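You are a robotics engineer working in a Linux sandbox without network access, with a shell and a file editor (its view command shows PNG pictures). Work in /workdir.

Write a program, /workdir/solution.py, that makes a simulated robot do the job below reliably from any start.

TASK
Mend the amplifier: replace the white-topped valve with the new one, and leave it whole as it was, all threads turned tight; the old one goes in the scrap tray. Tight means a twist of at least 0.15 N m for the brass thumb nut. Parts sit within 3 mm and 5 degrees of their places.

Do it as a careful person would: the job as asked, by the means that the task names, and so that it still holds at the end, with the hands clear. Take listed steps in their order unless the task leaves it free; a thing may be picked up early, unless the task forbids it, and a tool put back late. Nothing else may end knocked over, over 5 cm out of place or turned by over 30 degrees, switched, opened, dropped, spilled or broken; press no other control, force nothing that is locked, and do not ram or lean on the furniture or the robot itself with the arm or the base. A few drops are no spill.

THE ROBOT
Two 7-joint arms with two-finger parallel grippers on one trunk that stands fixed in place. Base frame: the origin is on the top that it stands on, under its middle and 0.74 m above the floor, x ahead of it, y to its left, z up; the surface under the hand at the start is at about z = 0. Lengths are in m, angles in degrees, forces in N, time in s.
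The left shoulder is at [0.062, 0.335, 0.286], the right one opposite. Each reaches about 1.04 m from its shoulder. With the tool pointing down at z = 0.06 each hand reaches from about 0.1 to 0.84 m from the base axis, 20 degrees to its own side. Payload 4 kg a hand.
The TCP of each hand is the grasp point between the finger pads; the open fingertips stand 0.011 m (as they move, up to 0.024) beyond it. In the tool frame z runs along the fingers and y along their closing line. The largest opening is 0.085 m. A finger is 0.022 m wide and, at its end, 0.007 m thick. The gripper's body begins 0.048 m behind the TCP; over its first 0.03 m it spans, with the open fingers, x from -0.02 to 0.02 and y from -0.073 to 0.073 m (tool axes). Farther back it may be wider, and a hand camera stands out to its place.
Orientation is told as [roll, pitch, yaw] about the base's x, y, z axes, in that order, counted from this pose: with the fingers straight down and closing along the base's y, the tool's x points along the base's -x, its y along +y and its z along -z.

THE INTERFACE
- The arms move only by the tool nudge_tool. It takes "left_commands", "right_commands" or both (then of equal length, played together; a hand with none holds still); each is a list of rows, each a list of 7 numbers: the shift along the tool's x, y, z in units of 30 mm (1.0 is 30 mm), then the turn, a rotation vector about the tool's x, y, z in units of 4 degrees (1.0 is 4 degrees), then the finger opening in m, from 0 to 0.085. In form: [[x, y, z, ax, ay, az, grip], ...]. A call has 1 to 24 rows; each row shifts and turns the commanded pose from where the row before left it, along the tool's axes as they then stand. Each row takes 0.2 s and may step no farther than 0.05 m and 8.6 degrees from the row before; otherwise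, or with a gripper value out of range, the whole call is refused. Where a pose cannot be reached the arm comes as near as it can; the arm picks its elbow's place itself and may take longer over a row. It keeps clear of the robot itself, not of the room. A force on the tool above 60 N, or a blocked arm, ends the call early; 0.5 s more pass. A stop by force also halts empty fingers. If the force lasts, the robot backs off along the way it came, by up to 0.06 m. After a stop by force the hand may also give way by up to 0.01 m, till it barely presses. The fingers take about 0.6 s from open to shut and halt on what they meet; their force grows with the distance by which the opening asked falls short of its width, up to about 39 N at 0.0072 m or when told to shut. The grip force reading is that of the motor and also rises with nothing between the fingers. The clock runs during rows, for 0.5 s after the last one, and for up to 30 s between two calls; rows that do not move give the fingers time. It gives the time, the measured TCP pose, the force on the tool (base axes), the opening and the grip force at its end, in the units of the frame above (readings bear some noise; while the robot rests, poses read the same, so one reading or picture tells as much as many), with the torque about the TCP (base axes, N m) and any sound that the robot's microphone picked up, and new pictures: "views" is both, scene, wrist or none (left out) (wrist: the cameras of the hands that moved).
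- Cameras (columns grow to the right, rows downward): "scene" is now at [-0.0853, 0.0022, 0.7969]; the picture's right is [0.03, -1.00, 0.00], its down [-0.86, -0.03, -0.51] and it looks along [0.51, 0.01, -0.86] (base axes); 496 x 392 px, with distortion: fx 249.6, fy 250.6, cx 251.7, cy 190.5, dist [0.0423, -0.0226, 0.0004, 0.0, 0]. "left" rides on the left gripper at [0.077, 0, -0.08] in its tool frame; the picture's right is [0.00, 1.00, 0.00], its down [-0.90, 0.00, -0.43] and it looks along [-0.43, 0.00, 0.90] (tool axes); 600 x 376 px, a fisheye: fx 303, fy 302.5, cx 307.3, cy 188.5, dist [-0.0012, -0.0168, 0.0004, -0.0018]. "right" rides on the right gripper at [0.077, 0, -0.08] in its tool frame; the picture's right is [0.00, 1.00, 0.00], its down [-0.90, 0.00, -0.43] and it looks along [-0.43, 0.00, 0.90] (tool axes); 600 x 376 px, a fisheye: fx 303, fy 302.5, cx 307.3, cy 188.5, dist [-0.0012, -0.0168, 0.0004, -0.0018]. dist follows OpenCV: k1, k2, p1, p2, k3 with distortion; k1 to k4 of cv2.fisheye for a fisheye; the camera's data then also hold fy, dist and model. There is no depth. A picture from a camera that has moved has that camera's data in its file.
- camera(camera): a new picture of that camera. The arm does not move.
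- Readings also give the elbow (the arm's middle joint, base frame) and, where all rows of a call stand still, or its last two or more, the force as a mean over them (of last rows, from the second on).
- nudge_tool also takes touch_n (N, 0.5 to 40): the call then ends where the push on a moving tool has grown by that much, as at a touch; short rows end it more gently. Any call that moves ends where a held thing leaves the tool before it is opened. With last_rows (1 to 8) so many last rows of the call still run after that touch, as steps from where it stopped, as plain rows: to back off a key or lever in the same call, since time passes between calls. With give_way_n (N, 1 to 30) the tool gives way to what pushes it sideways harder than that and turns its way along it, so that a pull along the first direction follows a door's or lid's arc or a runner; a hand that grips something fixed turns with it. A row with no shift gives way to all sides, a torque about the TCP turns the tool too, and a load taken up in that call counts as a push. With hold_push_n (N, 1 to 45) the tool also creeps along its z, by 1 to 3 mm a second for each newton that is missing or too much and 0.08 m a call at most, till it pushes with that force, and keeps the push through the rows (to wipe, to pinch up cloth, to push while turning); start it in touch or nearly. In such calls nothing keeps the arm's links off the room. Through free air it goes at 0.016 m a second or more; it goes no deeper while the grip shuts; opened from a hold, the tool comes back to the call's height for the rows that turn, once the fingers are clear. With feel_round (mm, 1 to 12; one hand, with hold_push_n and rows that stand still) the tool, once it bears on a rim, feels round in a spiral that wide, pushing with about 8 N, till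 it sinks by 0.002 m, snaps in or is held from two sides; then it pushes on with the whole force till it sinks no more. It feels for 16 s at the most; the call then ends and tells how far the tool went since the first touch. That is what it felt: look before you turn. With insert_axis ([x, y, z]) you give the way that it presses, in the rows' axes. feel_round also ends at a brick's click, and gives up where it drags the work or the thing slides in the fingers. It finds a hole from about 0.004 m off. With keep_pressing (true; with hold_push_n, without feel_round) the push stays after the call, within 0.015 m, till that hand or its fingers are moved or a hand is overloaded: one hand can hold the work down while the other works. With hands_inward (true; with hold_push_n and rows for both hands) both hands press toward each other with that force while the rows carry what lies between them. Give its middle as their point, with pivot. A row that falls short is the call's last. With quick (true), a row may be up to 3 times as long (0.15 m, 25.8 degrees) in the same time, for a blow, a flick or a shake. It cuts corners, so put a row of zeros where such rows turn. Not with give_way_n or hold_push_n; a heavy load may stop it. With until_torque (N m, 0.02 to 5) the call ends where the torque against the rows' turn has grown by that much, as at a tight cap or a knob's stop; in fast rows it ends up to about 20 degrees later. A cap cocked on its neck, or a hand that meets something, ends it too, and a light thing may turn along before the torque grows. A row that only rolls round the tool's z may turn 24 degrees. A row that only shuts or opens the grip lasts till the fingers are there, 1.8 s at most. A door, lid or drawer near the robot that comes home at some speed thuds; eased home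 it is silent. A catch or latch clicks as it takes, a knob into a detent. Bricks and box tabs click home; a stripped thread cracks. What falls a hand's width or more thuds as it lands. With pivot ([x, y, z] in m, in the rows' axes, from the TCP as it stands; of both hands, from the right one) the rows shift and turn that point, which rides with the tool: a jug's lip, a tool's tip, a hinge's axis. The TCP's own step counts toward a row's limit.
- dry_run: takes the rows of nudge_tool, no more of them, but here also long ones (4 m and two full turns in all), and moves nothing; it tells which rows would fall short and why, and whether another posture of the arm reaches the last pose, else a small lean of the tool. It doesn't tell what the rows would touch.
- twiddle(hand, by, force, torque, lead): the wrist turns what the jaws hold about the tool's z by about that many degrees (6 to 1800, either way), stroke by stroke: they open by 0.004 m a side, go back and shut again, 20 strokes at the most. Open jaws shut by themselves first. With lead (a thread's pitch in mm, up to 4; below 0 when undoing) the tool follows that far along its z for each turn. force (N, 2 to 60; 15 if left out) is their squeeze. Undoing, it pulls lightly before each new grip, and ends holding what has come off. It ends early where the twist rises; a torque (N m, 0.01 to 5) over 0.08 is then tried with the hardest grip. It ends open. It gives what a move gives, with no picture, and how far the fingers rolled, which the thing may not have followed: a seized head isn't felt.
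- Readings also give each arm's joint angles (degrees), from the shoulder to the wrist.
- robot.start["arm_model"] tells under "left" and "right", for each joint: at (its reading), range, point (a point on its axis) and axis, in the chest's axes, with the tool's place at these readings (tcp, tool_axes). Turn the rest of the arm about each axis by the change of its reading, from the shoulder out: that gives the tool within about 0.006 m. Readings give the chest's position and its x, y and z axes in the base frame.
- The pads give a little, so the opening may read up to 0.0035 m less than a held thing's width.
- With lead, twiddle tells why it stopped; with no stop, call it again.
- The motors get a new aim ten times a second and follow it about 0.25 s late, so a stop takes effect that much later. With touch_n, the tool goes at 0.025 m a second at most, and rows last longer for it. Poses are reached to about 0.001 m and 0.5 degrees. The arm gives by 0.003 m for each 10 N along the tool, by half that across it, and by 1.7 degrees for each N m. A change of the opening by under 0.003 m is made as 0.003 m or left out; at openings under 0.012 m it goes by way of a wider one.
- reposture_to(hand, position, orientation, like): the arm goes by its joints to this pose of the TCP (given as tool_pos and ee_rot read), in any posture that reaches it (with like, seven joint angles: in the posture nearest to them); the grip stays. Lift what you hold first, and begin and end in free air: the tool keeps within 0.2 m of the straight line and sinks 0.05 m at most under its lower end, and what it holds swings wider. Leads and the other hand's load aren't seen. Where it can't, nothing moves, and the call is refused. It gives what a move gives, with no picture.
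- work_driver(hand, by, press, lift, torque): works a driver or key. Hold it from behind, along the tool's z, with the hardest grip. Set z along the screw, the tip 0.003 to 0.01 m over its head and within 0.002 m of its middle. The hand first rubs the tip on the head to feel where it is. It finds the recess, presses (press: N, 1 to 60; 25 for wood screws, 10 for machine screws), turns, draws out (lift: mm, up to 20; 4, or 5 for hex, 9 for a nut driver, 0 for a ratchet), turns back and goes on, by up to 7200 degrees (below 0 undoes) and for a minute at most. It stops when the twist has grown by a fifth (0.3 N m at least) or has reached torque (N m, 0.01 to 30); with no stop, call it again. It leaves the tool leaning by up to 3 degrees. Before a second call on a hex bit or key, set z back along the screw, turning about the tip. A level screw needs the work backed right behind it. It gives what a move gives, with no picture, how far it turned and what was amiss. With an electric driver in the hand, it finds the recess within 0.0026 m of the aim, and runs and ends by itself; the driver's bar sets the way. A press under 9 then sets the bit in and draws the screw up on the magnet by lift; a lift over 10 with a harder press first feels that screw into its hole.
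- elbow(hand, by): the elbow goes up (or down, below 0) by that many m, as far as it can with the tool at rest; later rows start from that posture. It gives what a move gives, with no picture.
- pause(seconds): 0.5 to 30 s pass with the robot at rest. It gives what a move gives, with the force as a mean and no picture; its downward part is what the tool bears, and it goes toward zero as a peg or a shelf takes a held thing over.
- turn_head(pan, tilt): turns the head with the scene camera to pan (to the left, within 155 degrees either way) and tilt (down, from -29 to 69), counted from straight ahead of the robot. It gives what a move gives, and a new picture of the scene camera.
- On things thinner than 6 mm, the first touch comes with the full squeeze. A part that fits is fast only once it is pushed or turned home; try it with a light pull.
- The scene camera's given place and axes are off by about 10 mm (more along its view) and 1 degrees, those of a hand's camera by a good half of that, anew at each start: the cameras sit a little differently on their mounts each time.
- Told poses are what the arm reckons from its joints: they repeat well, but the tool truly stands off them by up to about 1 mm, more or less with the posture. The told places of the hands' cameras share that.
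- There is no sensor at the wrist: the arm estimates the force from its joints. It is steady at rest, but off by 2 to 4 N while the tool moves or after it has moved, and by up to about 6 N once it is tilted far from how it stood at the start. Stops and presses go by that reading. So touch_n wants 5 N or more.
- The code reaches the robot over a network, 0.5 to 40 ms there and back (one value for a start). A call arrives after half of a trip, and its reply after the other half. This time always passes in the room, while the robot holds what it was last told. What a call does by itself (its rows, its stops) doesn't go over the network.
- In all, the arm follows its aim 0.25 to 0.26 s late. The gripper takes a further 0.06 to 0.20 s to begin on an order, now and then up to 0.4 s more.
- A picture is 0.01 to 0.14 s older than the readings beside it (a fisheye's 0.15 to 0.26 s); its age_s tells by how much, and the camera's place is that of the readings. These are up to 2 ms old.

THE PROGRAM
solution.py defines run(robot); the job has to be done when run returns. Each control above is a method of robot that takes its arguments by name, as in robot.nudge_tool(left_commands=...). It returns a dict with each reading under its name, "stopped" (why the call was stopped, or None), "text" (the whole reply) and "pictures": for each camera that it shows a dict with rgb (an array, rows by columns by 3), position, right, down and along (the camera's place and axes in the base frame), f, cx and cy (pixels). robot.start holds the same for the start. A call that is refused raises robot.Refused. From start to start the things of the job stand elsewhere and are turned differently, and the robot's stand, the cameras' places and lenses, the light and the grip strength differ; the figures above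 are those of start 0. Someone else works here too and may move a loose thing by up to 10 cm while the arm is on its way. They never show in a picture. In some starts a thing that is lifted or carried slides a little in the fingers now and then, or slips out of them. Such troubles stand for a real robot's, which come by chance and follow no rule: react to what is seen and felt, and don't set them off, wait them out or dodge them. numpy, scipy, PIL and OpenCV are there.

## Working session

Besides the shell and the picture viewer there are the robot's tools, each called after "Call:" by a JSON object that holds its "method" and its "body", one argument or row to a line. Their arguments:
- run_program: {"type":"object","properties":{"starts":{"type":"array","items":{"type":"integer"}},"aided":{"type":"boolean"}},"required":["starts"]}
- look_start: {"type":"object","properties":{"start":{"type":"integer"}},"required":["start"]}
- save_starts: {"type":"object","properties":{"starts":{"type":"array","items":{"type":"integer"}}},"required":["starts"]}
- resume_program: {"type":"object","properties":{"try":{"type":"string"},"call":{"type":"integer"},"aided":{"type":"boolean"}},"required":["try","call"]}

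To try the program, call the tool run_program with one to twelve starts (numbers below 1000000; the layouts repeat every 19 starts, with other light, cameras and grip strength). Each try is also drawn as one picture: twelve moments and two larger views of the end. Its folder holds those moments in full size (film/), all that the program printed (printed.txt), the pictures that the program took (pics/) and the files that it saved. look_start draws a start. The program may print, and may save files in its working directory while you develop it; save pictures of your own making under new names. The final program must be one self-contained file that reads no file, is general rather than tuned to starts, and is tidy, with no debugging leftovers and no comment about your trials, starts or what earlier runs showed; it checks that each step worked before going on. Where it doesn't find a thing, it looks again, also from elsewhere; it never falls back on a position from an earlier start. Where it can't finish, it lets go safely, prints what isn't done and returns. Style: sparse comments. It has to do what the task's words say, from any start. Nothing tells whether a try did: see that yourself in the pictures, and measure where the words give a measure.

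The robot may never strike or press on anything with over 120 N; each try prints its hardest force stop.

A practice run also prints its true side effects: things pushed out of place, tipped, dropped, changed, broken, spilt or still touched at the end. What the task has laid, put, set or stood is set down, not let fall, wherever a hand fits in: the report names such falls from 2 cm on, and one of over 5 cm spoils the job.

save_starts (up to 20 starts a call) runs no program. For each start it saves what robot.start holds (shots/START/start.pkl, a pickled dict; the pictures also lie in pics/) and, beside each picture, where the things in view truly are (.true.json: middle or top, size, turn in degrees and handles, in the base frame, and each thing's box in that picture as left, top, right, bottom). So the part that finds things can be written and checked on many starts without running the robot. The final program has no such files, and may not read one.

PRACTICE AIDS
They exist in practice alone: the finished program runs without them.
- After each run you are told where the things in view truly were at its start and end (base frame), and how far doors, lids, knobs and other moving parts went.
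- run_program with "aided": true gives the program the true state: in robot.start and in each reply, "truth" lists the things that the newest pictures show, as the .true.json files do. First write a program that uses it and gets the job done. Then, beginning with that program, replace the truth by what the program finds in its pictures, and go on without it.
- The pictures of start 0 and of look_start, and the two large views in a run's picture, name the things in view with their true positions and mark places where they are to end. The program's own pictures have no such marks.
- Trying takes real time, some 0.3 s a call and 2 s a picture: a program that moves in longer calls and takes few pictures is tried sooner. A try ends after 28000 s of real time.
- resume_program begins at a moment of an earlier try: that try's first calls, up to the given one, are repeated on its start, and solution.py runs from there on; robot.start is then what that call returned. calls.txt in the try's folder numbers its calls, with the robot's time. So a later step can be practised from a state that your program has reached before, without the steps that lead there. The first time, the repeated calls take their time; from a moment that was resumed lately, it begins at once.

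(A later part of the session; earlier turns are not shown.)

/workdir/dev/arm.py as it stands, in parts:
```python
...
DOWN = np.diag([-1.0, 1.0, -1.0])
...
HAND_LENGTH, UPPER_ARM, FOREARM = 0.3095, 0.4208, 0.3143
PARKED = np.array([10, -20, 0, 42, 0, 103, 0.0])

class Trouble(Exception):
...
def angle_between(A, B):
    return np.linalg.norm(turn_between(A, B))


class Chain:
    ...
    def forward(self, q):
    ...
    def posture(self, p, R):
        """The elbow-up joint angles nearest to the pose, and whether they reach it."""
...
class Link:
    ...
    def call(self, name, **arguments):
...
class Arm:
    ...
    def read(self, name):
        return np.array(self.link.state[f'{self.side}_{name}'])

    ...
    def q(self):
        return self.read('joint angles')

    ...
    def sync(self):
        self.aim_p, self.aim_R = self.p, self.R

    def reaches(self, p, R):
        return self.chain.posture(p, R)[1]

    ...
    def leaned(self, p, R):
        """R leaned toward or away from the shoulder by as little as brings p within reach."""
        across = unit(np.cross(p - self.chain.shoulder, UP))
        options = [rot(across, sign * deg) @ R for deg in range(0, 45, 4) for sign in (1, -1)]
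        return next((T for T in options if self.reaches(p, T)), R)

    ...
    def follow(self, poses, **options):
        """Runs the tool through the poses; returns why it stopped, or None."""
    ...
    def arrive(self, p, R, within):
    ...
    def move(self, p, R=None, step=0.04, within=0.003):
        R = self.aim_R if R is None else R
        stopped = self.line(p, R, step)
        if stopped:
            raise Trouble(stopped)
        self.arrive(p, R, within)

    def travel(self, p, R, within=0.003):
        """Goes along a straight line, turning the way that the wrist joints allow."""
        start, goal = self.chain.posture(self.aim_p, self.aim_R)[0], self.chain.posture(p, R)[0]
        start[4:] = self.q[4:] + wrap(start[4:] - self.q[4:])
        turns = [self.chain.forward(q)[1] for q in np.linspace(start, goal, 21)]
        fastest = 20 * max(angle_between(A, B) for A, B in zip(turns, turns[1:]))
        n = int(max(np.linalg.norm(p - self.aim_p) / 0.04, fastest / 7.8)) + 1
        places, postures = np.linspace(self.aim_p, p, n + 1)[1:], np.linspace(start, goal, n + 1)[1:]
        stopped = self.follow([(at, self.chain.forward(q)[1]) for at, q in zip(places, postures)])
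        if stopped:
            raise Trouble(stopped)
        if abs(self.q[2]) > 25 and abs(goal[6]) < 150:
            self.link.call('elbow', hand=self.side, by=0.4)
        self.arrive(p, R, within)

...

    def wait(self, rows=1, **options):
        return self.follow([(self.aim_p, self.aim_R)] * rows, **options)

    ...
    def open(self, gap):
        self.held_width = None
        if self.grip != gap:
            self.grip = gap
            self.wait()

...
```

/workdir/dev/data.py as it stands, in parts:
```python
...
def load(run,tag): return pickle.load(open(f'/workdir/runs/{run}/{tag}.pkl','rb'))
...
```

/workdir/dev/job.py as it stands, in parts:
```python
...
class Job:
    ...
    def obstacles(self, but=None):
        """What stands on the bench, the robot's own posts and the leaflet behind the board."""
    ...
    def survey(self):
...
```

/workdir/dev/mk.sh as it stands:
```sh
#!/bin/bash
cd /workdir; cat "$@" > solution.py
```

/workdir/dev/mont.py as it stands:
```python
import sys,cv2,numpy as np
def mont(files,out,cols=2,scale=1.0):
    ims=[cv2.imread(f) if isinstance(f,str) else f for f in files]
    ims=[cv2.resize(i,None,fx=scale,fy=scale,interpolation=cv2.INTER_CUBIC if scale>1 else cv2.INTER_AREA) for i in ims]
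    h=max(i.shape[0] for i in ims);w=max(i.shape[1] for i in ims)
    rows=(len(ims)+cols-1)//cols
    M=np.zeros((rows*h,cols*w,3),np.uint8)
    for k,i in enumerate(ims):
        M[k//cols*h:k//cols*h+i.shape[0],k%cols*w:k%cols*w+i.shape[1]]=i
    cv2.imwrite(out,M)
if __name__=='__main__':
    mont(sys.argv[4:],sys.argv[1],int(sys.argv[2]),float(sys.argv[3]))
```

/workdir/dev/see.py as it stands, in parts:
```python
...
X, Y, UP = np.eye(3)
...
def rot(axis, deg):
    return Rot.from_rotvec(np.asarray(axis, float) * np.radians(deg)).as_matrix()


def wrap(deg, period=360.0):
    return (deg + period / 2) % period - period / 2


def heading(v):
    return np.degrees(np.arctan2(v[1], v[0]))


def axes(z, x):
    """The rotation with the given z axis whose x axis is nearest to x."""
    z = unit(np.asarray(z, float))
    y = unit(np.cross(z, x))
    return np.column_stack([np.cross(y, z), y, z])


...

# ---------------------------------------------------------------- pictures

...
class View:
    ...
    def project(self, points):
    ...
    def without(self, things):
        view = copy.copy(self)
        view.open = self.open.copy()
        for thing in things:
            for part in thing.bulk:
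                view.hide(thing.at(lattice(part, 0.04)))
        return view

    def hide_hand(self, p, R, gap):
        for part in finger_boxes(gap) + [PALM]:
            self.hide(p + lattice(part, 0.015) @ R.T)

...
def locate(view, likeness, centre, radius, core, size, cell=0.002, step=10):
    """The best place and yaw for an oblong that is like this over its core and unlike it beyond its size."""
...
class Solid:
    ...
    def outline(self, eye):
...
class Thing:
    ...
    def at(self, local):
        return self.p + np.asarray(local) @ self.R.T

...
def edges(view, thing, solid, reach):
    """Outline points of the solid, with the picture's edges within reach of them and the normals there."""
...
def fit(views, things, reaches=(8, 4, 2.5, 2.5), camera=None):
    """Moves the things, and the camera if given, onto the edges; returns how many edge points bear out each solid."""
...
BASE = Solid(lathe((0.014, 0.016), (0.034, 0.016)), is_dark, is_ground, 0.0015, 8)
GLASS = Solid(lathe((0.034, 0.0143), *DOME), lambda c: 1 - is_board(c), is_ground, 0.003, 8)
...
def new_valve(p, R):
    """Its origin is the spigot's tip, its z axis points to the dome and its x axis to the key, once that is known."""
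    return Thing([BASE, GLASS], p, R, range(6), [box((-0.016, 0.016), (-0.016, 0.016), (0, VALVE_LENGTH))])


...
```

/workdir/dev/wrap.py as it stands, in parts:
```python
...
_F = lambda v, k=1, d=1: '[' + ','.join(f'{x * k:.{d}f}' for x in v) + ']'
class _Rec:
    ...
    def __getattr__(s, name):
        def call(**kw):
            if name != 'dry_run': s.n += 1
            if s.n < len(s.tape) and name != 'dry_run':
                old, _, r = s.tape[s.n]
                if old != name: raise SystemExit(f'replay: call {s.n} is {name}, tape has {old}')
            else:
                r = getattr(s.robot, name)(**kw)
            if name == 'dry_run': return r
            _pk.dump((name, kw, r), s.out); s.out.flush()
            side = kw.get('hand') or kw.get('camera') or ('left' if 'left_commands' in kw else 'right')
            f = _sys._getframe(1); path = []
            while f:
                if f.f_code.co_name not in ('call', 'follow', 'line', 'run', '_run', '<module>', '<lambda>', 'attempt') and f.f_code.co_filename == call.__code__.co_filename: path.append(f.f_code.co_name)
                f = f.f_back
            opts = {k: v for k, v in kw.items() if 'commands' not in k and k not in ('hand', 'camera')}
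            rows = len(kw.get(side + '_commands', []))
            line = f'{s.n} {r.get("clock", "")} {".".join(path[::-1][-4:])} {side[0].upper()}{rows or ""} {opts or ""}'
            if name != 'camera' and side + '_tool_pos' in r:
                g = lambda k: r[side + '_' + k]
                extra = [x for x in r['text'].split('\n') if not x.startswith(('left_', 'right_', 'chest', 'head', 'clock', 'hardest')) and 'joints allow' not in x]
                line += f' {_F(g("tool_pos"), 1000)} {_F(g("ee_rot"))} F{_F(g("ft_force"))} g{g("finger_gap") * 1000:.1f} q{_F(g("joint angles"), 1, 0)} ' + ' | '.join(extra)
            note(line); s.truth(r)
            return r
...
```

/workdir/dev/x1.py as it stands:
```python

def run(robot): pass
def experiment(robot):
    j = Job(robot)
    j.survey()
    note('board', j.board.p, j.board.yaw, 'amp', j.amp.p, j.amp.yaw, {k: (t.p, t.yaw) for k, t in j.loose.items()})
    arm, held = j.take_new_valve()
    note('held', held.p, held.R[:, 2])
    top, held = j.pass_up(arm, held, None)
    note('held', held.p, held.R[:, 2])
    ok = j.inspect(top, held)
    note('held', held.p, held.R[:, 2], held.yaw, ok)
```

View /workdir/runs/015_start3/film.png

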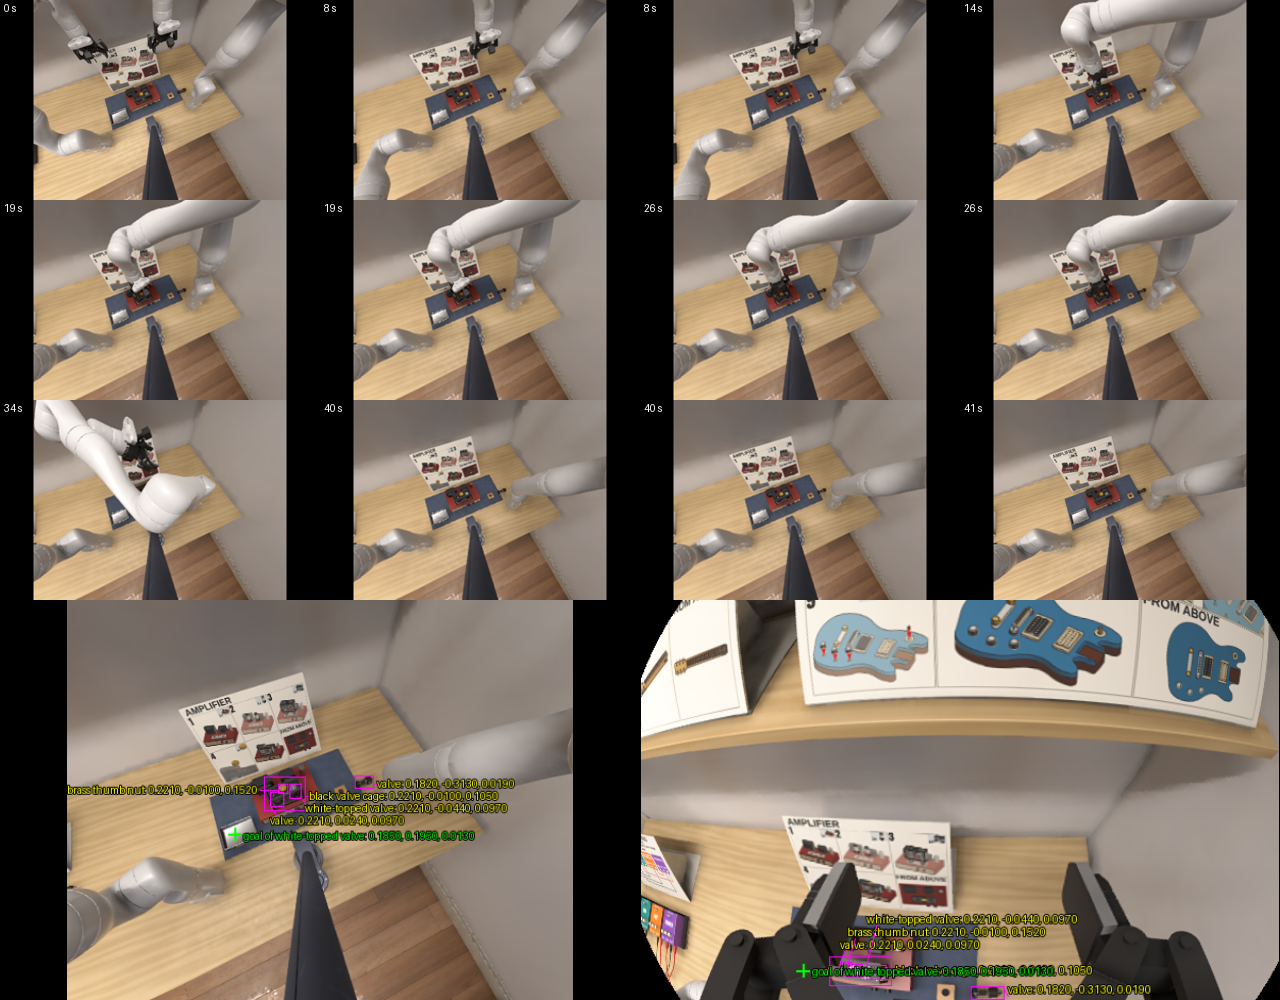

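```bash
cd /workdir; python - <<'E'
import re
s=open('dev/arm.py').read()
s=s.replace("PARKED = np.array([10, -20, 0, 42, 0, 103, 0.0])","READY, PARKED = [45, 5, 0, 100, 0, 75], [10, -20, 0, 42, 0, 103]")
old=s[s.index("    def travel(self"):s.index("    def wait(self")]
new='''    def path(self, p, R):
        """Poses along the straight line to p, turning the way that the wrist joints allow."""
        start, goal = self.chain.posture(self.aim_p, self.aim_R)[0], self.chain.posture(p, R)[0]
        start[4:] = self.q[4:] + wrap(start[4:] - self.q[4:])
        turns = [self.chain.forward(q)[1] for q in np.linspace(start, goal, 21)]
        fastest = 20 * max(angle_between(A, B) for A, B in zip(turns, turns[1:]))
        n = int(max(np.linalg.norm(p - self.aim_p) / 0.04, fastest / 7.8)) + 1
        places, postures = np.linspace(self.aim_p, p, n + 1)[1:], np.linspace(start, goal, n + 1)[1:]
        return [(at, self.chain.forward(q)[1]) for at, q in zip(places, postures)]

    def travel(self, p, R, within=0.003):
        stopped = self.follow(self.path(p, R))
        if stopped:
            raise Trouble(stopped)
        self.arrive(p, R, within)

    def swing(self, p, R):
        """Goes by the joints into the elbow-up posture."""
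        angles = Rot.from_matrix(R @ DOWN).as_euler('xyz', degrees=True)
        stopped = self.link.call('reposture_to', hand=self.side, position=p.tolist(), orientation=angles.tolist(),
                                 like=self.chain.posture(p, R)[0].tolist())['stopped']
        self.parked = False
        self.sync()
        if stopped:
            raise Trouble(stopped)

    def station(self, joints, wrist):
        return self.chain.forward(np.r_[joints, np.clip(wrist, -140, 140)])[:2]

    def rise(self, z):
        if self.aim_p[2] < z:
            p = np.r_[self.aim_p[:2], z]
            self.move(p, self.leaned(p, self.aim_R), step=0.025, within=0.01)

    def cross(self, p, R, z=0.21, within=0.003):
        """Goes up, over at no less than z, and down to the pose."""
        above = np.r_[p[:2], max(z, p[2])]
        over = above, self.leaned(above, R)
        if self.parked:
            self.swing(*self.station(READY, self.q[6] + np.clip(self.chain.posture(*over)[0][6] - self.q[6], -60, 60)))
        self.rise(z)
        if abs(self.q[2]) > 70 or not all(self.reaches(*pose) for pose in self.path(*over)):
            self.rise(z + 0.04)
            self.swing(above + 0.04 * UP, self.leaned(above + 0.04 * UP, R))
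        if p[2] < z:
            self.travel(*over, within=0.02)
        self.travel(p, R, within)

    def park(self):
        if not self.parked:
            self.cross(*self.station(READY, self.q[6]), z=0.26, within=0.03)
            self.swing(*self.station(PARKED, self.q[6]))
            self.parked = True

'''
s=s.replace(old,new)
open('dev/arm.py','w').write(s)
E
cat dev/data.py; python - <<'E'
import sys; sys.path.insert(0,'/workdir/dev')
import numpy as np, pickle
np.set_printoptions(precision=3,suppress=True,linewidth=200)
for s in list(range(38))+[1003]:
    d=pickle.load(open(f'/workdir/shots/{s}/start.pkl','rb'))
    print(s,d['left_tool_pos'],d['left_ee_rot'],np.round(d['left_joint angles']),d['right_tool_pos'],np.round(d['right_joint angles']),d['head pan, tilt'])
E
```

```text
import sys,pickle,json,glob,cv2,numpy as np
sys.path.insert(0,'/workdir/dev')
from mont import mont
def start(s): return pickle.load(open(f'/workdir/shots/{s}/start.pkl','rb'))
def load(run,tag): return pickle.load(open(f'/workdir/runs/{run}/{tag}.pkl','rb'))
def truth(s):
    out={}
    for f in sorted(glob.glob(f'/workdir/shots/{s}/**/*.true.json',recursive=True)):
        d=json.load(open(f))
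        for t in (d if isinstance(d,list) else d.get('things',d)):
            if 'centre' in t:
                n=t['name']
                if n=='valve' and t['centre'][2]<0.05: n='new'
                out[n]=t
    return out
0 [0.3566, 0.1198, 0.4245] [0.0, 0.0, 0.0] [ 27.   7.  -9.  77.   1.  96. 144.] [0.3249, -0.1902, 0.4012] [ 30.  -2.   2.  91.   0.  91. 152.] [1.6, 59.6]
1 [0.2829, 0.2481, 0.4402] [0.0, 0.0, 0.0] [ 58. -13.  28.  92.   6. 100. 150.] [0.3738, -0.0422, 0.4496] [ 42.  16.   0.  61.  -0. 103. 138.] [8.7, 62.3]
2 [0.383, 0.2538, 0.3649] [0.0, 0.0, 0.0] [130. -39.  68.  95.  37. 100. 120.] [0.4265, -0.1714, 0.3428] [-12.  18. -48.  85.  13.  83. 144.] [0.7, 63.5]
3 [0.4399, 0.1345, 0.32] [0.0, 0.0, 0.0] [  2.  20. -36.  84.  12.  80. 142.] [0.315, -0.2059, 0.366] [ 84.  -9.  50. 101.   7.  85. 145.] [-24.0, 67.2]
4 [0.3618, 0.1031, 0.3473] [0.0, -0.1, 0.0] [ 15.  11. -27.  88.   5.  82. 138.] [0.3451, -0.151, 0.4289] [  9.   4. -26.  80.   2.  96. 146.] [-11.8, 67.0]
5 [0.3448, 0.1515, 0.4264] [0.0, -0.1, 0.2] [ 12.   4. -22.  81.   2.  95. 146.] [0.4048, -0.2183, 0.379] [-38.  21. -79.  85.  21.  91. 140.] [1.4, 65.2]
6 [0.346, 0.1488, 0.4284] [0.0, -0.1, 0.1] [ 17.   4. -16.  80.   1.  96. 146.] [0.3294, -0.1815, 0.4314] [ 25.  -1.  -3.  84.  -0.  96. 152.] [15.8, 66.0]
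7 [0.3737, 0.2679, 0.3563] [-0.1, -0.1, 0.1] [118. -29.  73.  98.  28.  91. 133.] [0.4421, -0.1272, 0.32] [  4.  21. -35.  83.  12.  80. 141.] [7.7, 68.8]
8 [0.3219, 0.195, 0.4402] [0.0, 0.0, -0.1] [ 31.  -2.   4.  84.   0.  98. 153.] [0.3642, -0.0929, 0.3693] [ 24.  11. -18.  84.   3.  86. 139.] [-2.5, 68.8]
9 [0.3498, 0.1378, 0.3601] [0.0, 0.0, 0.0] [ 10.   6. -26.  91.   3.  84. 144.] [0.3257, -0.1878, 0.3838] [ 27.  -2.  -1.  94.  -0.  88. 152.] [-5.9, 68.1]
10 [0.4177, 0.1927, 0.3537] [-0.1, -0.1, 0.1] [-25.  20. -64.  86.  18.  86. 141.] [0.3494, -0.1386, 0.3881] [ 10.   6. -26.  86.   2.  89. 144.] [7.5, 68.7]
11 [0.3744, 0.0383, 0.4481] [0.0, -0.1, 0.1] [ 43.  17.   0.  60.  -0. 103. 137.] [0.3037, -0.2221, 0.4249] [ 84. -12.  46.  92.   9.  96. 143.] [1.9, 63.6]
12 [0.358, 0.1148, 0.3746] [0.0, 0.0, 0.0] [ 15.   9. -24.  86.   4.  87. 140.] [0.3496, -0.1405, 0.3561] [  8.   6. -29.  92.   3.  83. 144.] [-0.4, 65.6]
13 [0.3747, 0.032, 0.4499] [0.1, 0.0, 0.0] [ 41.  18.  -3.  59.   1. 104. 136.] [0.3403, -0.309, 0.4086] [106. -31.  59.  94.  27. 102. 135.] [-5.1, 57.0]
14 [0.3288, 0.182, 0.4495] [0.0, 0.0, 0.0] [ 29.  -0.   0.  81.   0. 100. 151.] [0.3675, -0.0801, 0.4373] [ 36.  12.  -4.  69.   1.  99. 140.] [18.9, 63.9]
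15 [0.3104, 0.2116, 0.4357] [-0.1, 0.0, -0.1] [ 64.  -7.  33.  88.   4.  97. 150.] [0.3633, -0.096, 0.4322] [ 32.  10.  -7.  72.   1.  98. 141.] [14.8, 65.6]
16 [0.3081, 0.2165, 0.4438] [0.0, 0.0, 0.0] [ 36.  -6.  10.  87.   1.  99. 154.] [0.3549, -0.1243, 0.3726] [ 13.   8. -26.  87.   3.  86. 142.] [18.3, 62.9]
17 [0.3569, 0.1201, 0.4426] [-0.1, -0.1, 0.4] [ 32.   7.  -4.  74.   0.  99. 144.] [0.3981, -0.2304, 0.3549] [-43.  23. -84.  90.  22.  87. 138.] [-4.4, 63.4]
18 [0.3438, 0.1532, 0.4359] [-0.1, -0.1, -0.1] [ 30.   3.  -2.  80.   0.  97. 148.] [0.3332, -0.1749, 0.4481] [ 32.   0.   2.  80.   0.  99. 151.] [11.3, 65.7]
19 [0.3544, 0.1259, 0.4078] [0.0, 0.0, 0.0] [ 15.   7. -23.  81.   3.  92. 142.] [0.3471, -0.1447, 0.4258] [ 18.   4. -16.  80.   1.  95. 146.] [3.4, 63.2]
20 [0.3822, 0.2551, 0.3736] [-0.1, 0.0, 0.1] [-52.  13. -78.  90.  12.  87. 153.] [0.3722, -0.0599, 0.3206] [ 32.  15. -11.  87.   3.  78. 136.] [1.5, 63.7]
21 [0.3418, 0.1577, 0.4256] [0.1, 0.0, 0.0] [ 13.   3. -20.  82.   1.  95. 148.] [0.4302, -0.1629, 0.3543] [-10.  18. -48.  82.  14.  86. 142.] [-5.3, 62.0]
22 [0.4427, 0.1239, 0.3197] [0.0, 0.0, 0.0] [  7.  20. -30.  82.  10.  80. 142.] [0.4198, -0.1885, 0.3403] [-26.  22. -68.  87.  21.  85. 137.] [-3.7, 66.7]
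23 [0.3608, 0.1064, 0.3684] [0.1, 0.1, 0.0] [ 18.  10. -22.  85.   4.  86. 140.] [0.4149, -0.1983, 0.3583] [-29.  21. -70.  86.  20.  87. 139.] [-5.9, 64.5]
24 [0.3596, 0.1098, 0.3732] [0.0, 0.1, 0.0] [ 14.  10. -27.  85.   4.  87. 139.] [0.3506, -0.1365, 0.4342] [ 31.   5.  -3.  78.   0.  97. 146.] [3.4, 60.9]
25 [0.3541, 0.1276, 0.3601] [-0.1, 0.0, 0.1] [ 10.   8. -28.  90.   3.  84. 142.] [0.3419, -0.157, 0.3819] [ 12.   3. -20.  90.   1.  87. 148.] [-6.3, 68.0]
26 [0.456, 0.2953, 0.3427] [-0.1, 0.0, 0.0] [-43.  28. -75.  85.  27.  88. 148.] [0.3599, -0.1091, 0.44] [ 36.   8.  -0.  73.   0.  99. 144.] [12.3, 64.1]
27 [0.3387, 0.1631, 0.4075] [0.0, 0.0, 0.0] [ 16.   2. -15.  86.   0.  92. 149.] [0.4333, -0.155, 0.3447] [ -4.  18. -40.  83.  11.  84. 144.] [17.7, 68.8]
28 [0.3656, 0.0895, 0.4411] [0.0, 0.0, 0.1] [ 37.  11.  -1.  70.   0.  99. 142.] [0.3384, -0.1635, 0.4227] [ 18.   2. -14.  83.   0.  95. 149.] [-7.7, 67.1]
29 [0.3966, 0.2331, 0.3721] [-0.1, -0.1, 0.1] [  0.   6. -17.  89.   2.  86. 162.] [0.3586, -0.1136, 0.375] [ 16.   9. -24.  85.   4.  87. 140.] [7.7, 66.6]
30 [0.3641, 0.0939, 0.4101] [-0.1, -0.1, -0.1] [ 30.  10. -10.  77.   2.  93. 141.] [0.399, -0.2298, 0.3577] [-43.  28. -91.  90.  28.  90. 132.] [0.9, 63.9]
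31 [0.3422, 0.1571, 0.4023] [0.0, 0.0, 0.1] [ 11.   3. -22.  86.   1.  91. 147.] [0.3318, -0.1773, 0.3677] [ 25.   0.  -4.  95.   0.  85. 151.] [12.1, 65.3]
32 [0.3748, 0.0283, 0.4495] [0.0, 0.1, 0.1] [ 40.  18.  -6.  58.   2. 104. 135.] [0.3416, -0.4222, 0.4253] [ -20.   -2.   -1.   87.   -0.   95. -162.] [-34.7, 66.0]
33 [0.3171, 0.2026, 0.4325] [0.0, 0.0, 0.0] [ 43.  -4.  15.  87.   1.  97. 152.] [0.3675, -0.0817, 0.4055] [ 37.  11.  -2.  76.   0.  93. 141.] [-4.9, 57.8]
34 [0.3304, 0.1795, 0.3784] [0.0, 0.0, 0.0] [ 24.  -0.  -5.  94.   0.  87. 151.] [0.3653, -0.0918, 0.3982] [ 36.  10.  -2.  79.   0.  91. 142.] [17.1, 68.8]
35 [0.339, 0.1643, 0.3852] [0.0, -0.1, 0.1] [ 20.   2. -11.  90.   0.  88. 149.] [0.3527, -0.1314, 0.3988] [ 11.   7. -26.  83.   3.  91. 143.] [-9.1, 63.0]
36 [0.4217, 0.1826, 0.3481] [0.0, -0.1, 0.0] [ -3.  13. -32.  86.   7.  83. 151.] [0.4263, -0.1721, 0.3645] [-11.  17. -46.  82.  12.  87. 145.] [-12.8, 58.5]
37 [0.3559, 0.1217, 0.3992] [0.0, 0.0, 0.1] [ 16.   8. -22.  82.   3.  91. 142.] [0.3401, -0.16, 0.446] [ 31.   2.   0.  79.  -0.  99. 149.] [-17.8, 68.8]
1003 [0.3809, 0.2571, 0.3848] [0.0, 0.0, 0.0] [ -4.   3. -17.  90.   1.  88. 167.] [0.353, -0.1313, 0.4268] [ 32.   6.  -3.  79.   0.  96. 146.] [5.7, 67.2]
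```

```bash
cd /workdir; dev/mk.sh dev/see.py dev/arm.py dev/job.py dev/x1.py dev/wrap.py
```

```text
(no output)
```

Call:
{"method": "run_program", "body": {
  "starts": [3,0],
  "aided": true
}}

```text
start 3: the program ran to its end; ended at 29 s after 16 calls; force stops 1, the hardest at 70 N; side effects: none; picture: runs/016_start3/film.png
truly, at the start (base frame, m): black valve cage middle [0.221, -0.01, 0.105], turned -90.0 degrees; valve middle [0.221, 0.024, 0.097], turned -90.0 degrees; valve middle [0.182, -0.313, 0.019], turned -12.0 degrees; brass thumb nut middle [0.221, -0.01, 0.152], turned -90.0 degrees; white-topped valve middle [0.221, -0.044, 0.097], turned -90.0 degrees; scrap tray top [0.185, 0.195, 0.013], turned -90.0 degrees; amplifier leaflet middle [0.498, -0.012, 0.133], turned -91.0 degrees; valve amplifier middle [0.249, -0.01, 0.084], turned -90.0 degrees; blue parts board middle [0.245, -0.01, 0.013], turned -90.0 degrees; scrap tray middle [0.185, 0.195, 0.021], turned -90.0 degrees
truly, at the end (base frame, m): black valve cage middle [0.221, -0.01, 0.105], turned -90.0 degrees; valve middle [0.221, 0.024, 0.097], turned -90.0 degrees; valve middle [0.182, -0.313, 0.019], turned -12.0 degrees; brass thumb nut middle [0.221, -0.01, 0.152], turned -90.0 degrees; white-topped valve middle [0.221, -0.044, 0.097], turned -90.0 degrees; scrap tray top [0.185, 0.195, 0.013], turned -90.0 degrees
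elf.q[6]))
    ~~~~~~~~~~^^^^^^^^^^^^^^^^^^^^^^^^^^^^^^^^^^
  File "solution.py", line 615, in swing
    raise Trouble(stopped)
<run_path>.Trouble: stopped (right hand): the force on the tool passed its limit at 70 N (the readings are from after the stop); the commanded pose is now the measured one

start 0: the program ran to its end; ended at 90 s after 73 calls; force stops 0; side effects: none; picture: runs/016_start0/film.png
truly, at the start (base frame, m): black valve cage middle [0.321, -0.01, 0.105], turned -90.0 degrees; valve middle [0.321, 0.024, 0.097], turned -90.0 degrees; valve middle [0.323, -0.225, 0.025], turned 68.0 degrees; brass thumb nut middle [0.321, -0.01, 0.152], turned -90.0 degrees; white-topped valve middle [0.321, -0.044, 0.097], turned -90.0 degrees; scrap tray top [0.285, 0.195, 0.013], turned -90.0 degrees; valve amplifier middle [0.349, -0.01, 0.084], turned -90.0 degrees; scrap tray middle [0.285, 0.195, 0.021], turned -90.0 degrees; blue parts board middle [0.345, -0.01, 0.013], turned -90.0 degrees; amplifier leaflet middle [0.6, -0.034, 0.133], turned -88.0 degrees
truly, at the end (base frame, m): black valve cage middle [0.321, -0.01, 0.105], turned -90.0 degrees; valve middle [0.321, 0.024, 0.097], turned -90.0 degrees; valve middle [0.323, -0.225, 0.025], turned 68.0 degrees; brass thumb nut middle [0.321, -0.01, 0.152], turned -90.0 degrees; white-topped valve middle [0.321, -0.044, 0.097], turned -90.0 degrees; scrap tray top [0.285, 0.195, 0.013], turned -90.0 degrees; valve amplifier middle [0.349, -0.01, 0.084], turned -90.0 degrees; blue parts board middle [0.345, -0.01, 0.013], turned -90.0 degrees; amplifier leaflet middle [0.6, -0.034, 0.133], turned -88.0 degrees; scrap tray middle [0.285, 0.195, 0.021], turned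 -90.0 degrees
solution.py", line 1098, in take_new_valve
    view, valve = self.search(arm, 'new valve', spot_valve)
                  ~~~~~~~~~~~^^^^^^^^^^^^^^^^^^^^^^^^^^^^^^
  File "solution.py", line 809, in search
    raise Trouble(f'the {name} was not found')
<run_path>.Trouble: the new valve was not found
```

```bash
cd /workdir; cat runs/016_start3/log.txt | cut -c1-300
```

```text
        T black valve cage [221,-10,105] -90.0 0
        T good [221,24,97] -90.0 0
        T valve [182,-313,19] -12.0 82
        T brass thumb nut [221,-10,152] -90.0 0
        T white-topped valve [221,-44,97] -90.0 0
        T valve amplifier [249,-10,84] -90.0 0
        T blue parts board [245,-10,13] -90.0 0
        T scrap tray [185,195,21] -90.0 0
1 1.5 experiment.survey.move L4  [299.5,150.7,339.6] [0.0,-0.3,0.0] F[0.1,-0.5,1.3] g85.2 q[-3,-1,-38,101,-0,79,144] 
2 2.2 experiment.survey.move R1  [300.3,-205.9,340.1] [-0.1,0.0,0.0] F[0.4,1.5,0.9] g85.2 q[84,-10,48,107,8,81,142] 
3 3.9 use.park.cross.travel L2  [300.1,89.3,313.8] [0.0,0.2,-4.9] F[0.2,0.1,0.2] g85.2 q[6,8,-44,99,6,75,134] 
4 7.8 survey.use.park.swing L {'position': [0.2835722184576244, 0.28931249974696327, 0.7951341855909779], 'orientation': [-46.00588854503124, -34.32573384505954, 51.45635765689907], 'like': [175.24912620564524, -15.611044988632646, 0.0, 41.98226892715428, 155.37074449466638, 149.97301606782332, 120.
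5 11.4 survey.calibrate.cross.travel R15  [218.8,-27.3,279.6] [-0.2,0.0,-117.1] F[-0.6,-0.7,0.8] g85.2 q[89,7,30,106,-4,69,6] 
6  experiment.survey.calibrate.look R 
7 15.7 experiment.survey.calibrate.travel R18  [211.0,-11.2,220.5] [0.0,0.0,17.8] F[-0.6,0.3,1.1] g85.2 q[74,12,11,111,-3,58,136] 
8  experiment.survey.calibrate.look R 
9 18.4 experiment.survey.calibrate.travel R11  [207.8,39.7,280.7] [0.1,-0.2,-67.3] F[-0.7,-1.5,0.0] g85.2 q[88,14,26,96,-6,71,52] 
10  experiment.survey.calibrate.look R 
11 21.3 experiment.survey.calibrate.travel R12  [211.2,-10.5,220.7] [-0.2,0.0,-158.5] F[-0.8,0.6,2.0] g85.2 q[98,14,41,111,-11,59,-30] 
12  experiment.survey.calibrate.look R 
13 24.2 experiment.survey.calibrate.travel R12  [213.6,-61.1,281.2] [0.2,-0.1,109.3] F[-1.0,1.4,-0.2] g85.2 q[111,2,54,110,-2,69,-127] 
14  experiment.survey.calibrate.look R 
15 25.6 use.park.cross.travel R3  [300.2,-88.7,315.1] [0.1,-0.2,97.8] F[-0.1,1.1,1.0] g85.2 q[103,7,66,101,-7,76,-117] 
16 28.9 survey.use.park.swing R {'position': [0.2839399230131636, -0.2890720114132235, 0.7952300153622403], 'orientation': [-51.8123503748114, -21.914322671531934, 83.66364048542151], 'like': [-175.19369039414718, -15.141676768601428, 0.0, 41.85329535042081, 171.04794243561318, 151.5260355394244, -1
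Traceback (most recent call last):
  File "solution.py", line 1201, in run
    try: globals().get('experiment', _run)(rec)
         ~~~~~~~~~~~~~~~~~~~~~~~~~~~~~~~~~^^^^^
  File "solution.py", line 1136, in experiment
    j.survey()
    ~~~~~~~~^^
  File "solution.py", line 750, in survey
    views = self.calibrate(self.use(self.left))
                           ~~~~~~~~^^^^^^^^^^^
  File "solution.py", line 721, in use
    self.other(arm).park()
    ~~~~~~~~~~~~~~~~~~~~^^
  File "solution.py", line 642, in park
    self.swing(*self.station(PARKED, self.q[6]))
    ~~~~~~~~~~^^^^^^^^^^^^^^^^^^^^^^^^^^^^^^^^^^
  File "solution.py", line 615, in swing
    raise Trouble(stopped)
<run_path>.Trouble: stopped (right hand): the force on the tool passed its limit at 70 N (the readings are from after the stop); the commanded pose is now the measured one

cpu 1.075522304
```

```bash
cd /workdir; python - <<'E'
s=open('dev/arm.py').read()
old=s[s.index("    def swing(self"):s.index("    def rise(self")]
new='''    def swing(self, joints, wrist):
        """Goes by the joints into the posture."""
        q = np.r_[joints, np.clip(wrist, -150, 150)]
        p, R = self.chain.forward(q)[:2]
        angles = Rot.from_matrix(R @ DOWN).as_euler('xyz', degrees=True)
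        stopped = self.link.call('reposture_to', hand=self.side, position=p.tolist(), orientation=angles.tolist(),
                                 like=q.tolist())['stopped']
        self.parked = False
        self.sync()
        if stopped:
            raise Trouble(stopped)

'''
s=s.replace(old,new)
old=s[s.index("    def cross(self"):s.index("    def wait(self")]
new='''    def cross(self, p, R, z=0.21, within=0.003):
        """Goes up, over at no less than z, and down to the pose."""
        above = np.r_[p[:2], max(z, p[2])]
        over = above, self.leaned(above, R)
        goal = self.chain.posture(above + 0.04 * UP, self.leaned(above + 0.04 * UP, R))[0]
        if self.parked:
            self.swing(READY, self.q[6] + np.clip(goal[6] - self.q[6], -60, 60))
        self.rise(z)
        if abs(self.q[2]) > 80 or not all(self.reaches(*pose) for pose in self.path(*over)):
            self.rise(z + 0.04)
            self.swing(goal[:6], goal[6])
        if p[2] < z:
            self.travel(*over, within=0.02)
        self.travel(p, R, within)

    def park(self):
        if not self.parked:
            self.cross(*self.chain.forward(np.r_[READY, np.clip(self.q[6], -140, 140)])[:2], z=0.26, within=0.03)
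            self.swing(PARKED, self.q[6])
            self.parked = True

'''
s=s.replace(old,new)
open('dev/arm.py','w').write(s)
w=open('dev/wrap.py').read()
w=w.replace("opts = {k: v for k, v in kw.items() if 'commands' not in k and k not in ('hand', 'camera')}","opts = {k: (_F(v, 1, 0) if k == 'like' else v) for k, v in kw.items() if 'commands' not in k and k not in ('hand', 'camera', 'position', 'orientation')}")
open('dev/wrap.py','w').write(w)
E
sed -n 9,50p runs/016_start0/log.txt | cut -c1-220; ls runs/016_start0/pics | head -50; cat dev/mont.py
```

```text
1 1.4 experiment.survey.move L3  [299.9,150.3,339.5] [0.0,-0.1,0.0] F[-0.4,-0.1,0.6] g85.2 q[26,-1,-10,102,-0,79,144] 
2 2.3 experiment.survey.move R2  [299.7,-190.5,340.2] [0.0,-0.1,0.1] F[-0.1,0.2,0.8] g85.2 q[30,-4,0,105,0,80,150] 
3 3.4 use.park.cross.travel L2  [299.4,87.8,313.6] [0.1,0.1,-5.0] F[-0.3,0.3,-0.4] g85.2 q[32,6,-15,100,2,75,138] 
4 6.7 survey.use.park.swing L {'position': [0.28349847790892396, 0.28921112357751977, 0.7953306930872837], 'orientation': [-43.65239099695843, -37.56881709133953, 47.44644445957547], 'like': [176.76179129277256, -15.4044
5 10.6 survey.calibrate.cross.travel R17  [320.9,-14.2,280.3] [0.2,-0.4,-128.9] F[1.3,-0.6,-0.1] g85.2 q[48,16,-3,93,1,72,-0] 
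6  experiment.survey.calibrate.look R 
7 14.8 experiment.survey.calibrate.travel R17  [319.4,-15.6,221.1] [0.1,0.0,3.3] F[0.7,-0.2,1.0] g85.2 q[30,21,-28,100,11,61,122] 
8  experiment.survey.calibrate.look R 
9 17.6 experiment.survey.calibrate.travel R11  [319.4,34.8,281.6] [-0.2,-0.3,-80.9] F[1.3,0.2,-2.0] g85.2 q[48,21,-10,86,4,74,41] 
10  experiment.survey.calibrate.look R 
11 20.6 experiment.survey.calibrate.travel R12  [318.9,-15.1,221.8] [-0.1,0.0,-172.9] F[-0.2,0.9,0.5] g85.2 q[57,18,9,101,-3,61,-40] 
12  experiment.survey.calibrate.look R 
13 23.6 experiment.survey.calibrate.travel R12  [319.5,-65.3,281.6] [-0.1,-0.2,94.4] F[-0.5,1.2,-0.6] g85.2 q[66,10,24,101,-5,70,-126] 
14  experiment.survey.calibrate.look R 
15 24.8 use.park.cross.travel R2  [299.1,-88.6,315.9] [-0.2,-0.1,99.4] F[0.6,0.3,-1.2] g85.2 q[66,4,23,101,-2,75,-123] 
16 28.1 survey.use.park.swing R {'position': [0.283742291930294, -0.2892081069335223, 0.795201357287097], 'orientation': [-50.01255345708259, -26.800858922439055, 79.29874417064462], 'like': [177.0406293547072, -15.40777
17 31.9 survey.calibrate.cross.swing L {'position': [0.29963215181525704, 0.08840547247363506, 0.31429019471325553], 'orientation': [-0.004745654154550252, 0.0032733428530600656, 79.63097851892476], 'like': [46.060575004
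18 33.8 survey.calibrate.cross.travel L7  [324.5,-9.2,280.6] [-0.1,0.1,127.2] F[-1.7,0.3,-0.1] g85.2 q[56,18,5,90,-2,72,2] 
19  experiment.survey.calibrate.look L 
20 38.0 experiment.survey.calibrate.travel L17  [322.1,-11.0,221.0] [-0.3,-0.2,-5.3] F[-0.4,0.3,-0.3] g85.2 q[35,23,-24,96,10,62,123] 
21  experiment.survey.calibrate.look L 
22 41.0 experiment.survey.calibrate.travel L12  [319.8,38.9,281.5] [-0.4,0.1,86.8] F[-0.5,-0.5,0.0] g85.2 q[42,13,-8,97,2,70,43] 
23  experiment.survey.calibrate.look L 
24 43.8 experiment.survey.calibrate.travel L11  [322.8,-10.8,220.7] [0.1,-0.1,170.8] F[-1.1,0.0,0.7] g85.2 q[58,21,8,97,-3,62,-40] 
25  experiment.survey.calibrate.look L 
26 46.6 experiment.survey.calibrate.travel L11  [324.6,-61.4,281.8] [0.3,-0.1,-104.4] F[-1.7,-0.6,-0.4] g85.2 q[72,24,24,82,-10,76,-122] 
27  experiment.survey.calibrate.look L 
board [ 0.3457 -0.0109  0.    ] -0.011905709519169893 amp [ 0.3216 -0.0108  0.    ] -0.25226407826871194 {'tray': (array([0.2828, 0.198 , 0.    ]), np.float64(0.0)), 'new valve': (array([ 0.305 , -0.2742,  0.021 ]), np.f
28 51.6 search.look_down.cross.travel L19  [291.4,-241.8,211.5] [-0.1,0.2,111.4] F[-1.9,0.1,0.8] g85.2 q[64,47,-9,53,7,80,-3] 
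29  take_new_valve.search.look_down.look L 
30 52.9 search.look_down.cross.travel L3  [347.6,-184.1,212.3] [0.0,0.3,118.6] F[-1.2,0.6,0.5] g85.2 q[57,43,-8,62,5,76,-3] 
31  take_new_valve.search.look_down.look L 
32 54.0 search.look_down.cross.travel L2  [294.9,-239.6,211.2] [-0.3,0.1,111.9] F[-0.1,0.2,-0.1] g85.2 q[64,47,-9,53,7,80,-3] 
33  take_new_valve.search.look_down.look L 
34 55.1 search.look_down.cross.travel L2  [264.5,-210.2,211.2] [-0.1,0.2,110.3] F[-1.5,-0.1,0.4] g85.2 q[64,41,-10,65,7,74,-4] 
35  take_new_valve.search.look_down.look L 
36 56.2 search.look_down.cross.travel L2  [335.2,-177.5,211.5] [-0.1,0.1,117.8] F[-0.8,-0.6,0.8] g85.2 q[58,41,-8,65,6,75,-3] 
37  take_new_valve.search.look_down.look L 
38 57.2 search.look_down.cross.travel L2  [295.0,-239.6,211.0] [-0.1,0.1,112.0] F[-1.1,0.1,0.1] g85.2 q[64,47,-9,53,7,80,-3] 
39  take_new_valve.search.look_down.look L 
40 58.5 search.look_down.cross.travel L3  [384.9,-195.1,211.3] [0.0,0.2,121.2] F[-1.4,0.6,-1.3] g85.2 q[55,47,-7,53,5,80,-2] 
41  take_new_valve.search.look_down.look L 
000_left.json
000_left.png
000_right.json
000_right.png
000_scene.json
000_scene.png
007_right.json
007_right.png
010_right.json
010_right.png
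012_right.json
012_right.png
015_right.json
015_right.png
017_right.json
017_right.png
024_left.json
024_left.png
026_left.json
026_left.png
029_left.json
029_left.png
031_left.json
031_left.png
034_left.json
034_left.png
037_left.json
037_left.png
039_left.json
039_left.png
041_left.json
041_left.png
043_left.json
043_left.png
045_left.json
045_left.png
048_left.json
048_left.png
050_left.json
050_left.png
052_left.json
052_left.png
054_left.json
054_left.png
057_left.json
057_left.png
059_left.json
059_left.png
062_left.json
062_left.png
import sys,cv2,numpy as np
def mont(files,out,cols=2,scale=1.0):
    ims=[cv2.imread(f) if isinstance(f,str) else f for f in files]
    ims=[cv2.resize(i,None,fx=scale,fy=scale,interpolation=cv2.INTER_CUBIC if scale>1 else cv2.INTER_AREA) for i in ims]
    h=max(i.shape[0] for i in ims);w=max(i.shape[1] for i in ims)
    rows=(len(ims)+cols-1)//cols
    M=np.zeros((rows*h,cols*w,3),np.uint8)
    for k,i in enumerate(ims):
        M[k//cols*h:k//cols*h+i.shape[0],k%cols*w:k%cols*w+i.shape[1]]=i
    cv2.imwrite(out,M)
if __name__=='__main__':
    mont(sys.argv[4:],sys.argv[1],int(sys.argv[2]),float(sys.argv[3]))
```

```bash
cd /workdir; cd runs/016_start0/pics; python ../../../dev/mont.py /workdir/v/a.png 2 1 034_left.png 037_left.png 039_left.png 041_left.png; grep -n "^board" ../log.txt | cut -c1-500
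```

```text
36:board [ 0.3457 -0.0109  0.    ] -0.011905709519169893 amp [ 0.3216 -0.0108  0.    ] -0.25226407826871194 {'tray': (array([0.2828, 0.198 , 0.    ]), np.float64(0.0)), 'new valve': (array([ 0.305 , -0.2742,  0.021 ]), np.float64(0.0))}
```

View /workdir/v/a.png

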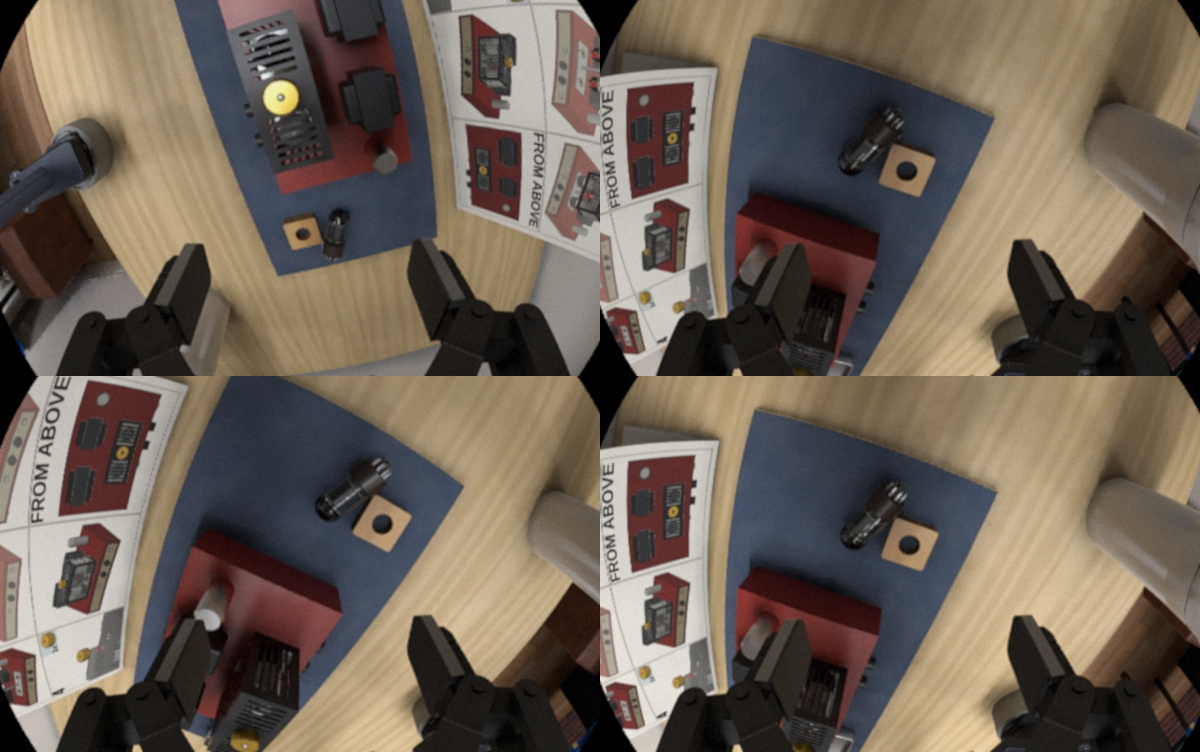

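```bash
cd /workdir; cat > dev/off.py <<'E'
import sys,pickle,cv2,numpy as np
sys.path.insert(0,'/workdir/dev')
from mont import mont
np.set_printoptions(precision=4,suppress=True,linewidth=200)
for _f in ('see','arm','job'): exec(compile(open(f'/workdir/dev/{_f}.py').read(),_f+'.py','exec'))
def tape(run):
    out=[]
    with open(f'/workdir/runs/{run}/tape.pkl','rb') as f:
        try:
            while 1: out.append(pickle.load(f))
        except EOFError: pass
    return out
class End(BaseException): pass
class Fake:
    class Refused(Exception): pass
    def __init__(s,run,upto=10**9):
        s.t=tape(run); s.start=s.t[0]; s.n=0; s.upto=upto
    def __getattr__(s,name):
        def call(**kw):
            s.n+=1
            if s.n>=len(s.t) or s.n>s.upto: raise End
            if s.t[s.n][0]!=name: print('mismatch',s.n,name,s.t[s.n][0]); raise End
            return s.t[s.n][2]
        return call
def state_at(t,n):
    st=dict(t[0])
    for c in t[1:n+1]: st.update(c[2])
    return st
def view_at(t,n,job,hide=True):
    side=t[n][1]['camera']; arm=getattr(job,side); keep=job.link.state
    job.link.state=state_at(t,n)
    v=View(t[n][2]['pictures'][side],arm.camera)
    if hide: v.hide_hand(arm.p,arm.R,arm.gap)
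    job.link.state=keep
    return v
def draw(view,things,k=3,crop=None,reach=2.5,mask=True,gamma=0.7):
    im=np.clip(view.raw*view.camera.gain,0,255); im=(255*(im/255)**gamma).astype(np.uint8)[...,::-1].copy()
    if mask: im[view.open==0]=im[view.open==0]//2+np.uint8([0,0,60])
    im=cv2.resize(im,None,fx=k,fy=k,interpolation=cv2.INTER_CUBIC)
    P=lambda q:tuple(int(x) for x in np.round((q+0.5)*k-0.5))
    for t in things:
        for s in t.solids:
            for q in view.project(t.at(s.outline((view.t-t.p)@t.R)[0])): cv2.circle(im,P(q),1,(0,0,255),-1)
            for q in edges(view,t,s,reach)[1]: cv2.circle(im,P(q),1,(0,255,0),-1)
    if crop is not None:
        c,r=crop; x,y=P(view.project(np.array(c))); r*=k
        im=cv2.copyMakeBorder(im,r,r,r,r,0)[max(y,0):max(y,0)+2*r,max(x,0):max(x,0)+2*r]
    return im
E
cat > /tmp/a.py <<'E'
exec(open('/workdir/dev/off.py').read())
f=Fake('016_start0'); j=Job(f); j.survey()
ims=[]
for n in (21,25,27,29,31,33,35,37):
    v=view_at(f.t,n,j).without(j.obstacles('new valve'))
    score,p,yaw=locate(v,is_dark,np.array([0.32,-0.22,0.021]),0.22,(0.064,0.016),(0.095,0.04))
    for axis in (rot(UP,yaw)@X,rot(UP,yaw)@-X):
        valve=new_valve(p-0.046*axis,axes(axis,UP)); valve.free=[0,1,5]
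        s=fit([v],[valve],(8,5,3,2.5))
        print(n,round(score,2),valve.p,heading(valve.R[:,2]).round(),s[BASE],s[GLASS])
        ims.append(draw(v,[valve],3,(p,50)))
mont(ims,'/workdir/v/a.png',4)
E
python /tmp/a.py
```

```text
21 0.96 [ 0.305  -0.2735  0.021 ] 64.0 25 17
21 0.96 [ 0.3372 -0.1894  0.021 ] -108.0 15 16
25 0.97 [ 0.3044 -0.2714  0.021 ] 68.0 33 18
25 0.97 [ 0.3382 -0.1923  0.021 ] -113.0 23 23
27 0.95 [ 0.3049 -0.2675  0.021 ] 66.0 39 13
27 0.95 [ 0.3385 -0.1904  0.021 ] -112.0 25 20
29 0.98 [ 0.3064 -0.2638  0.021 ] 67.0 10 18
29 0.98 [ 0.3482 -0.1838  0.021 ] -122.0 20 7
31 0.88 [ 0.3042 -0.2631  0.021 ] 67.0 31 13
31 0.88 [ 0.343  -0.1817  0.021 ] -115.0 12 3
33 0.95 [ 0.3075 -0.2637  0.021 ] 66.0 13 19
33 0.95 [ 0.3501 -0.1841  0.021 ] -121.0 23 4
35 0.94 [ 0.3055 -0.2625  0.021 ] 66.0 8 25
35 0.94 [ 0.3365 -0.1773  0.021 ] -107.0 23 9
37 0.9 [ 0.3052 -0.2637  0.021 ] 68.0 29 10
37 0.9 [ 0.3443 -0.1824  0.021 ] -119.0 15 7
```

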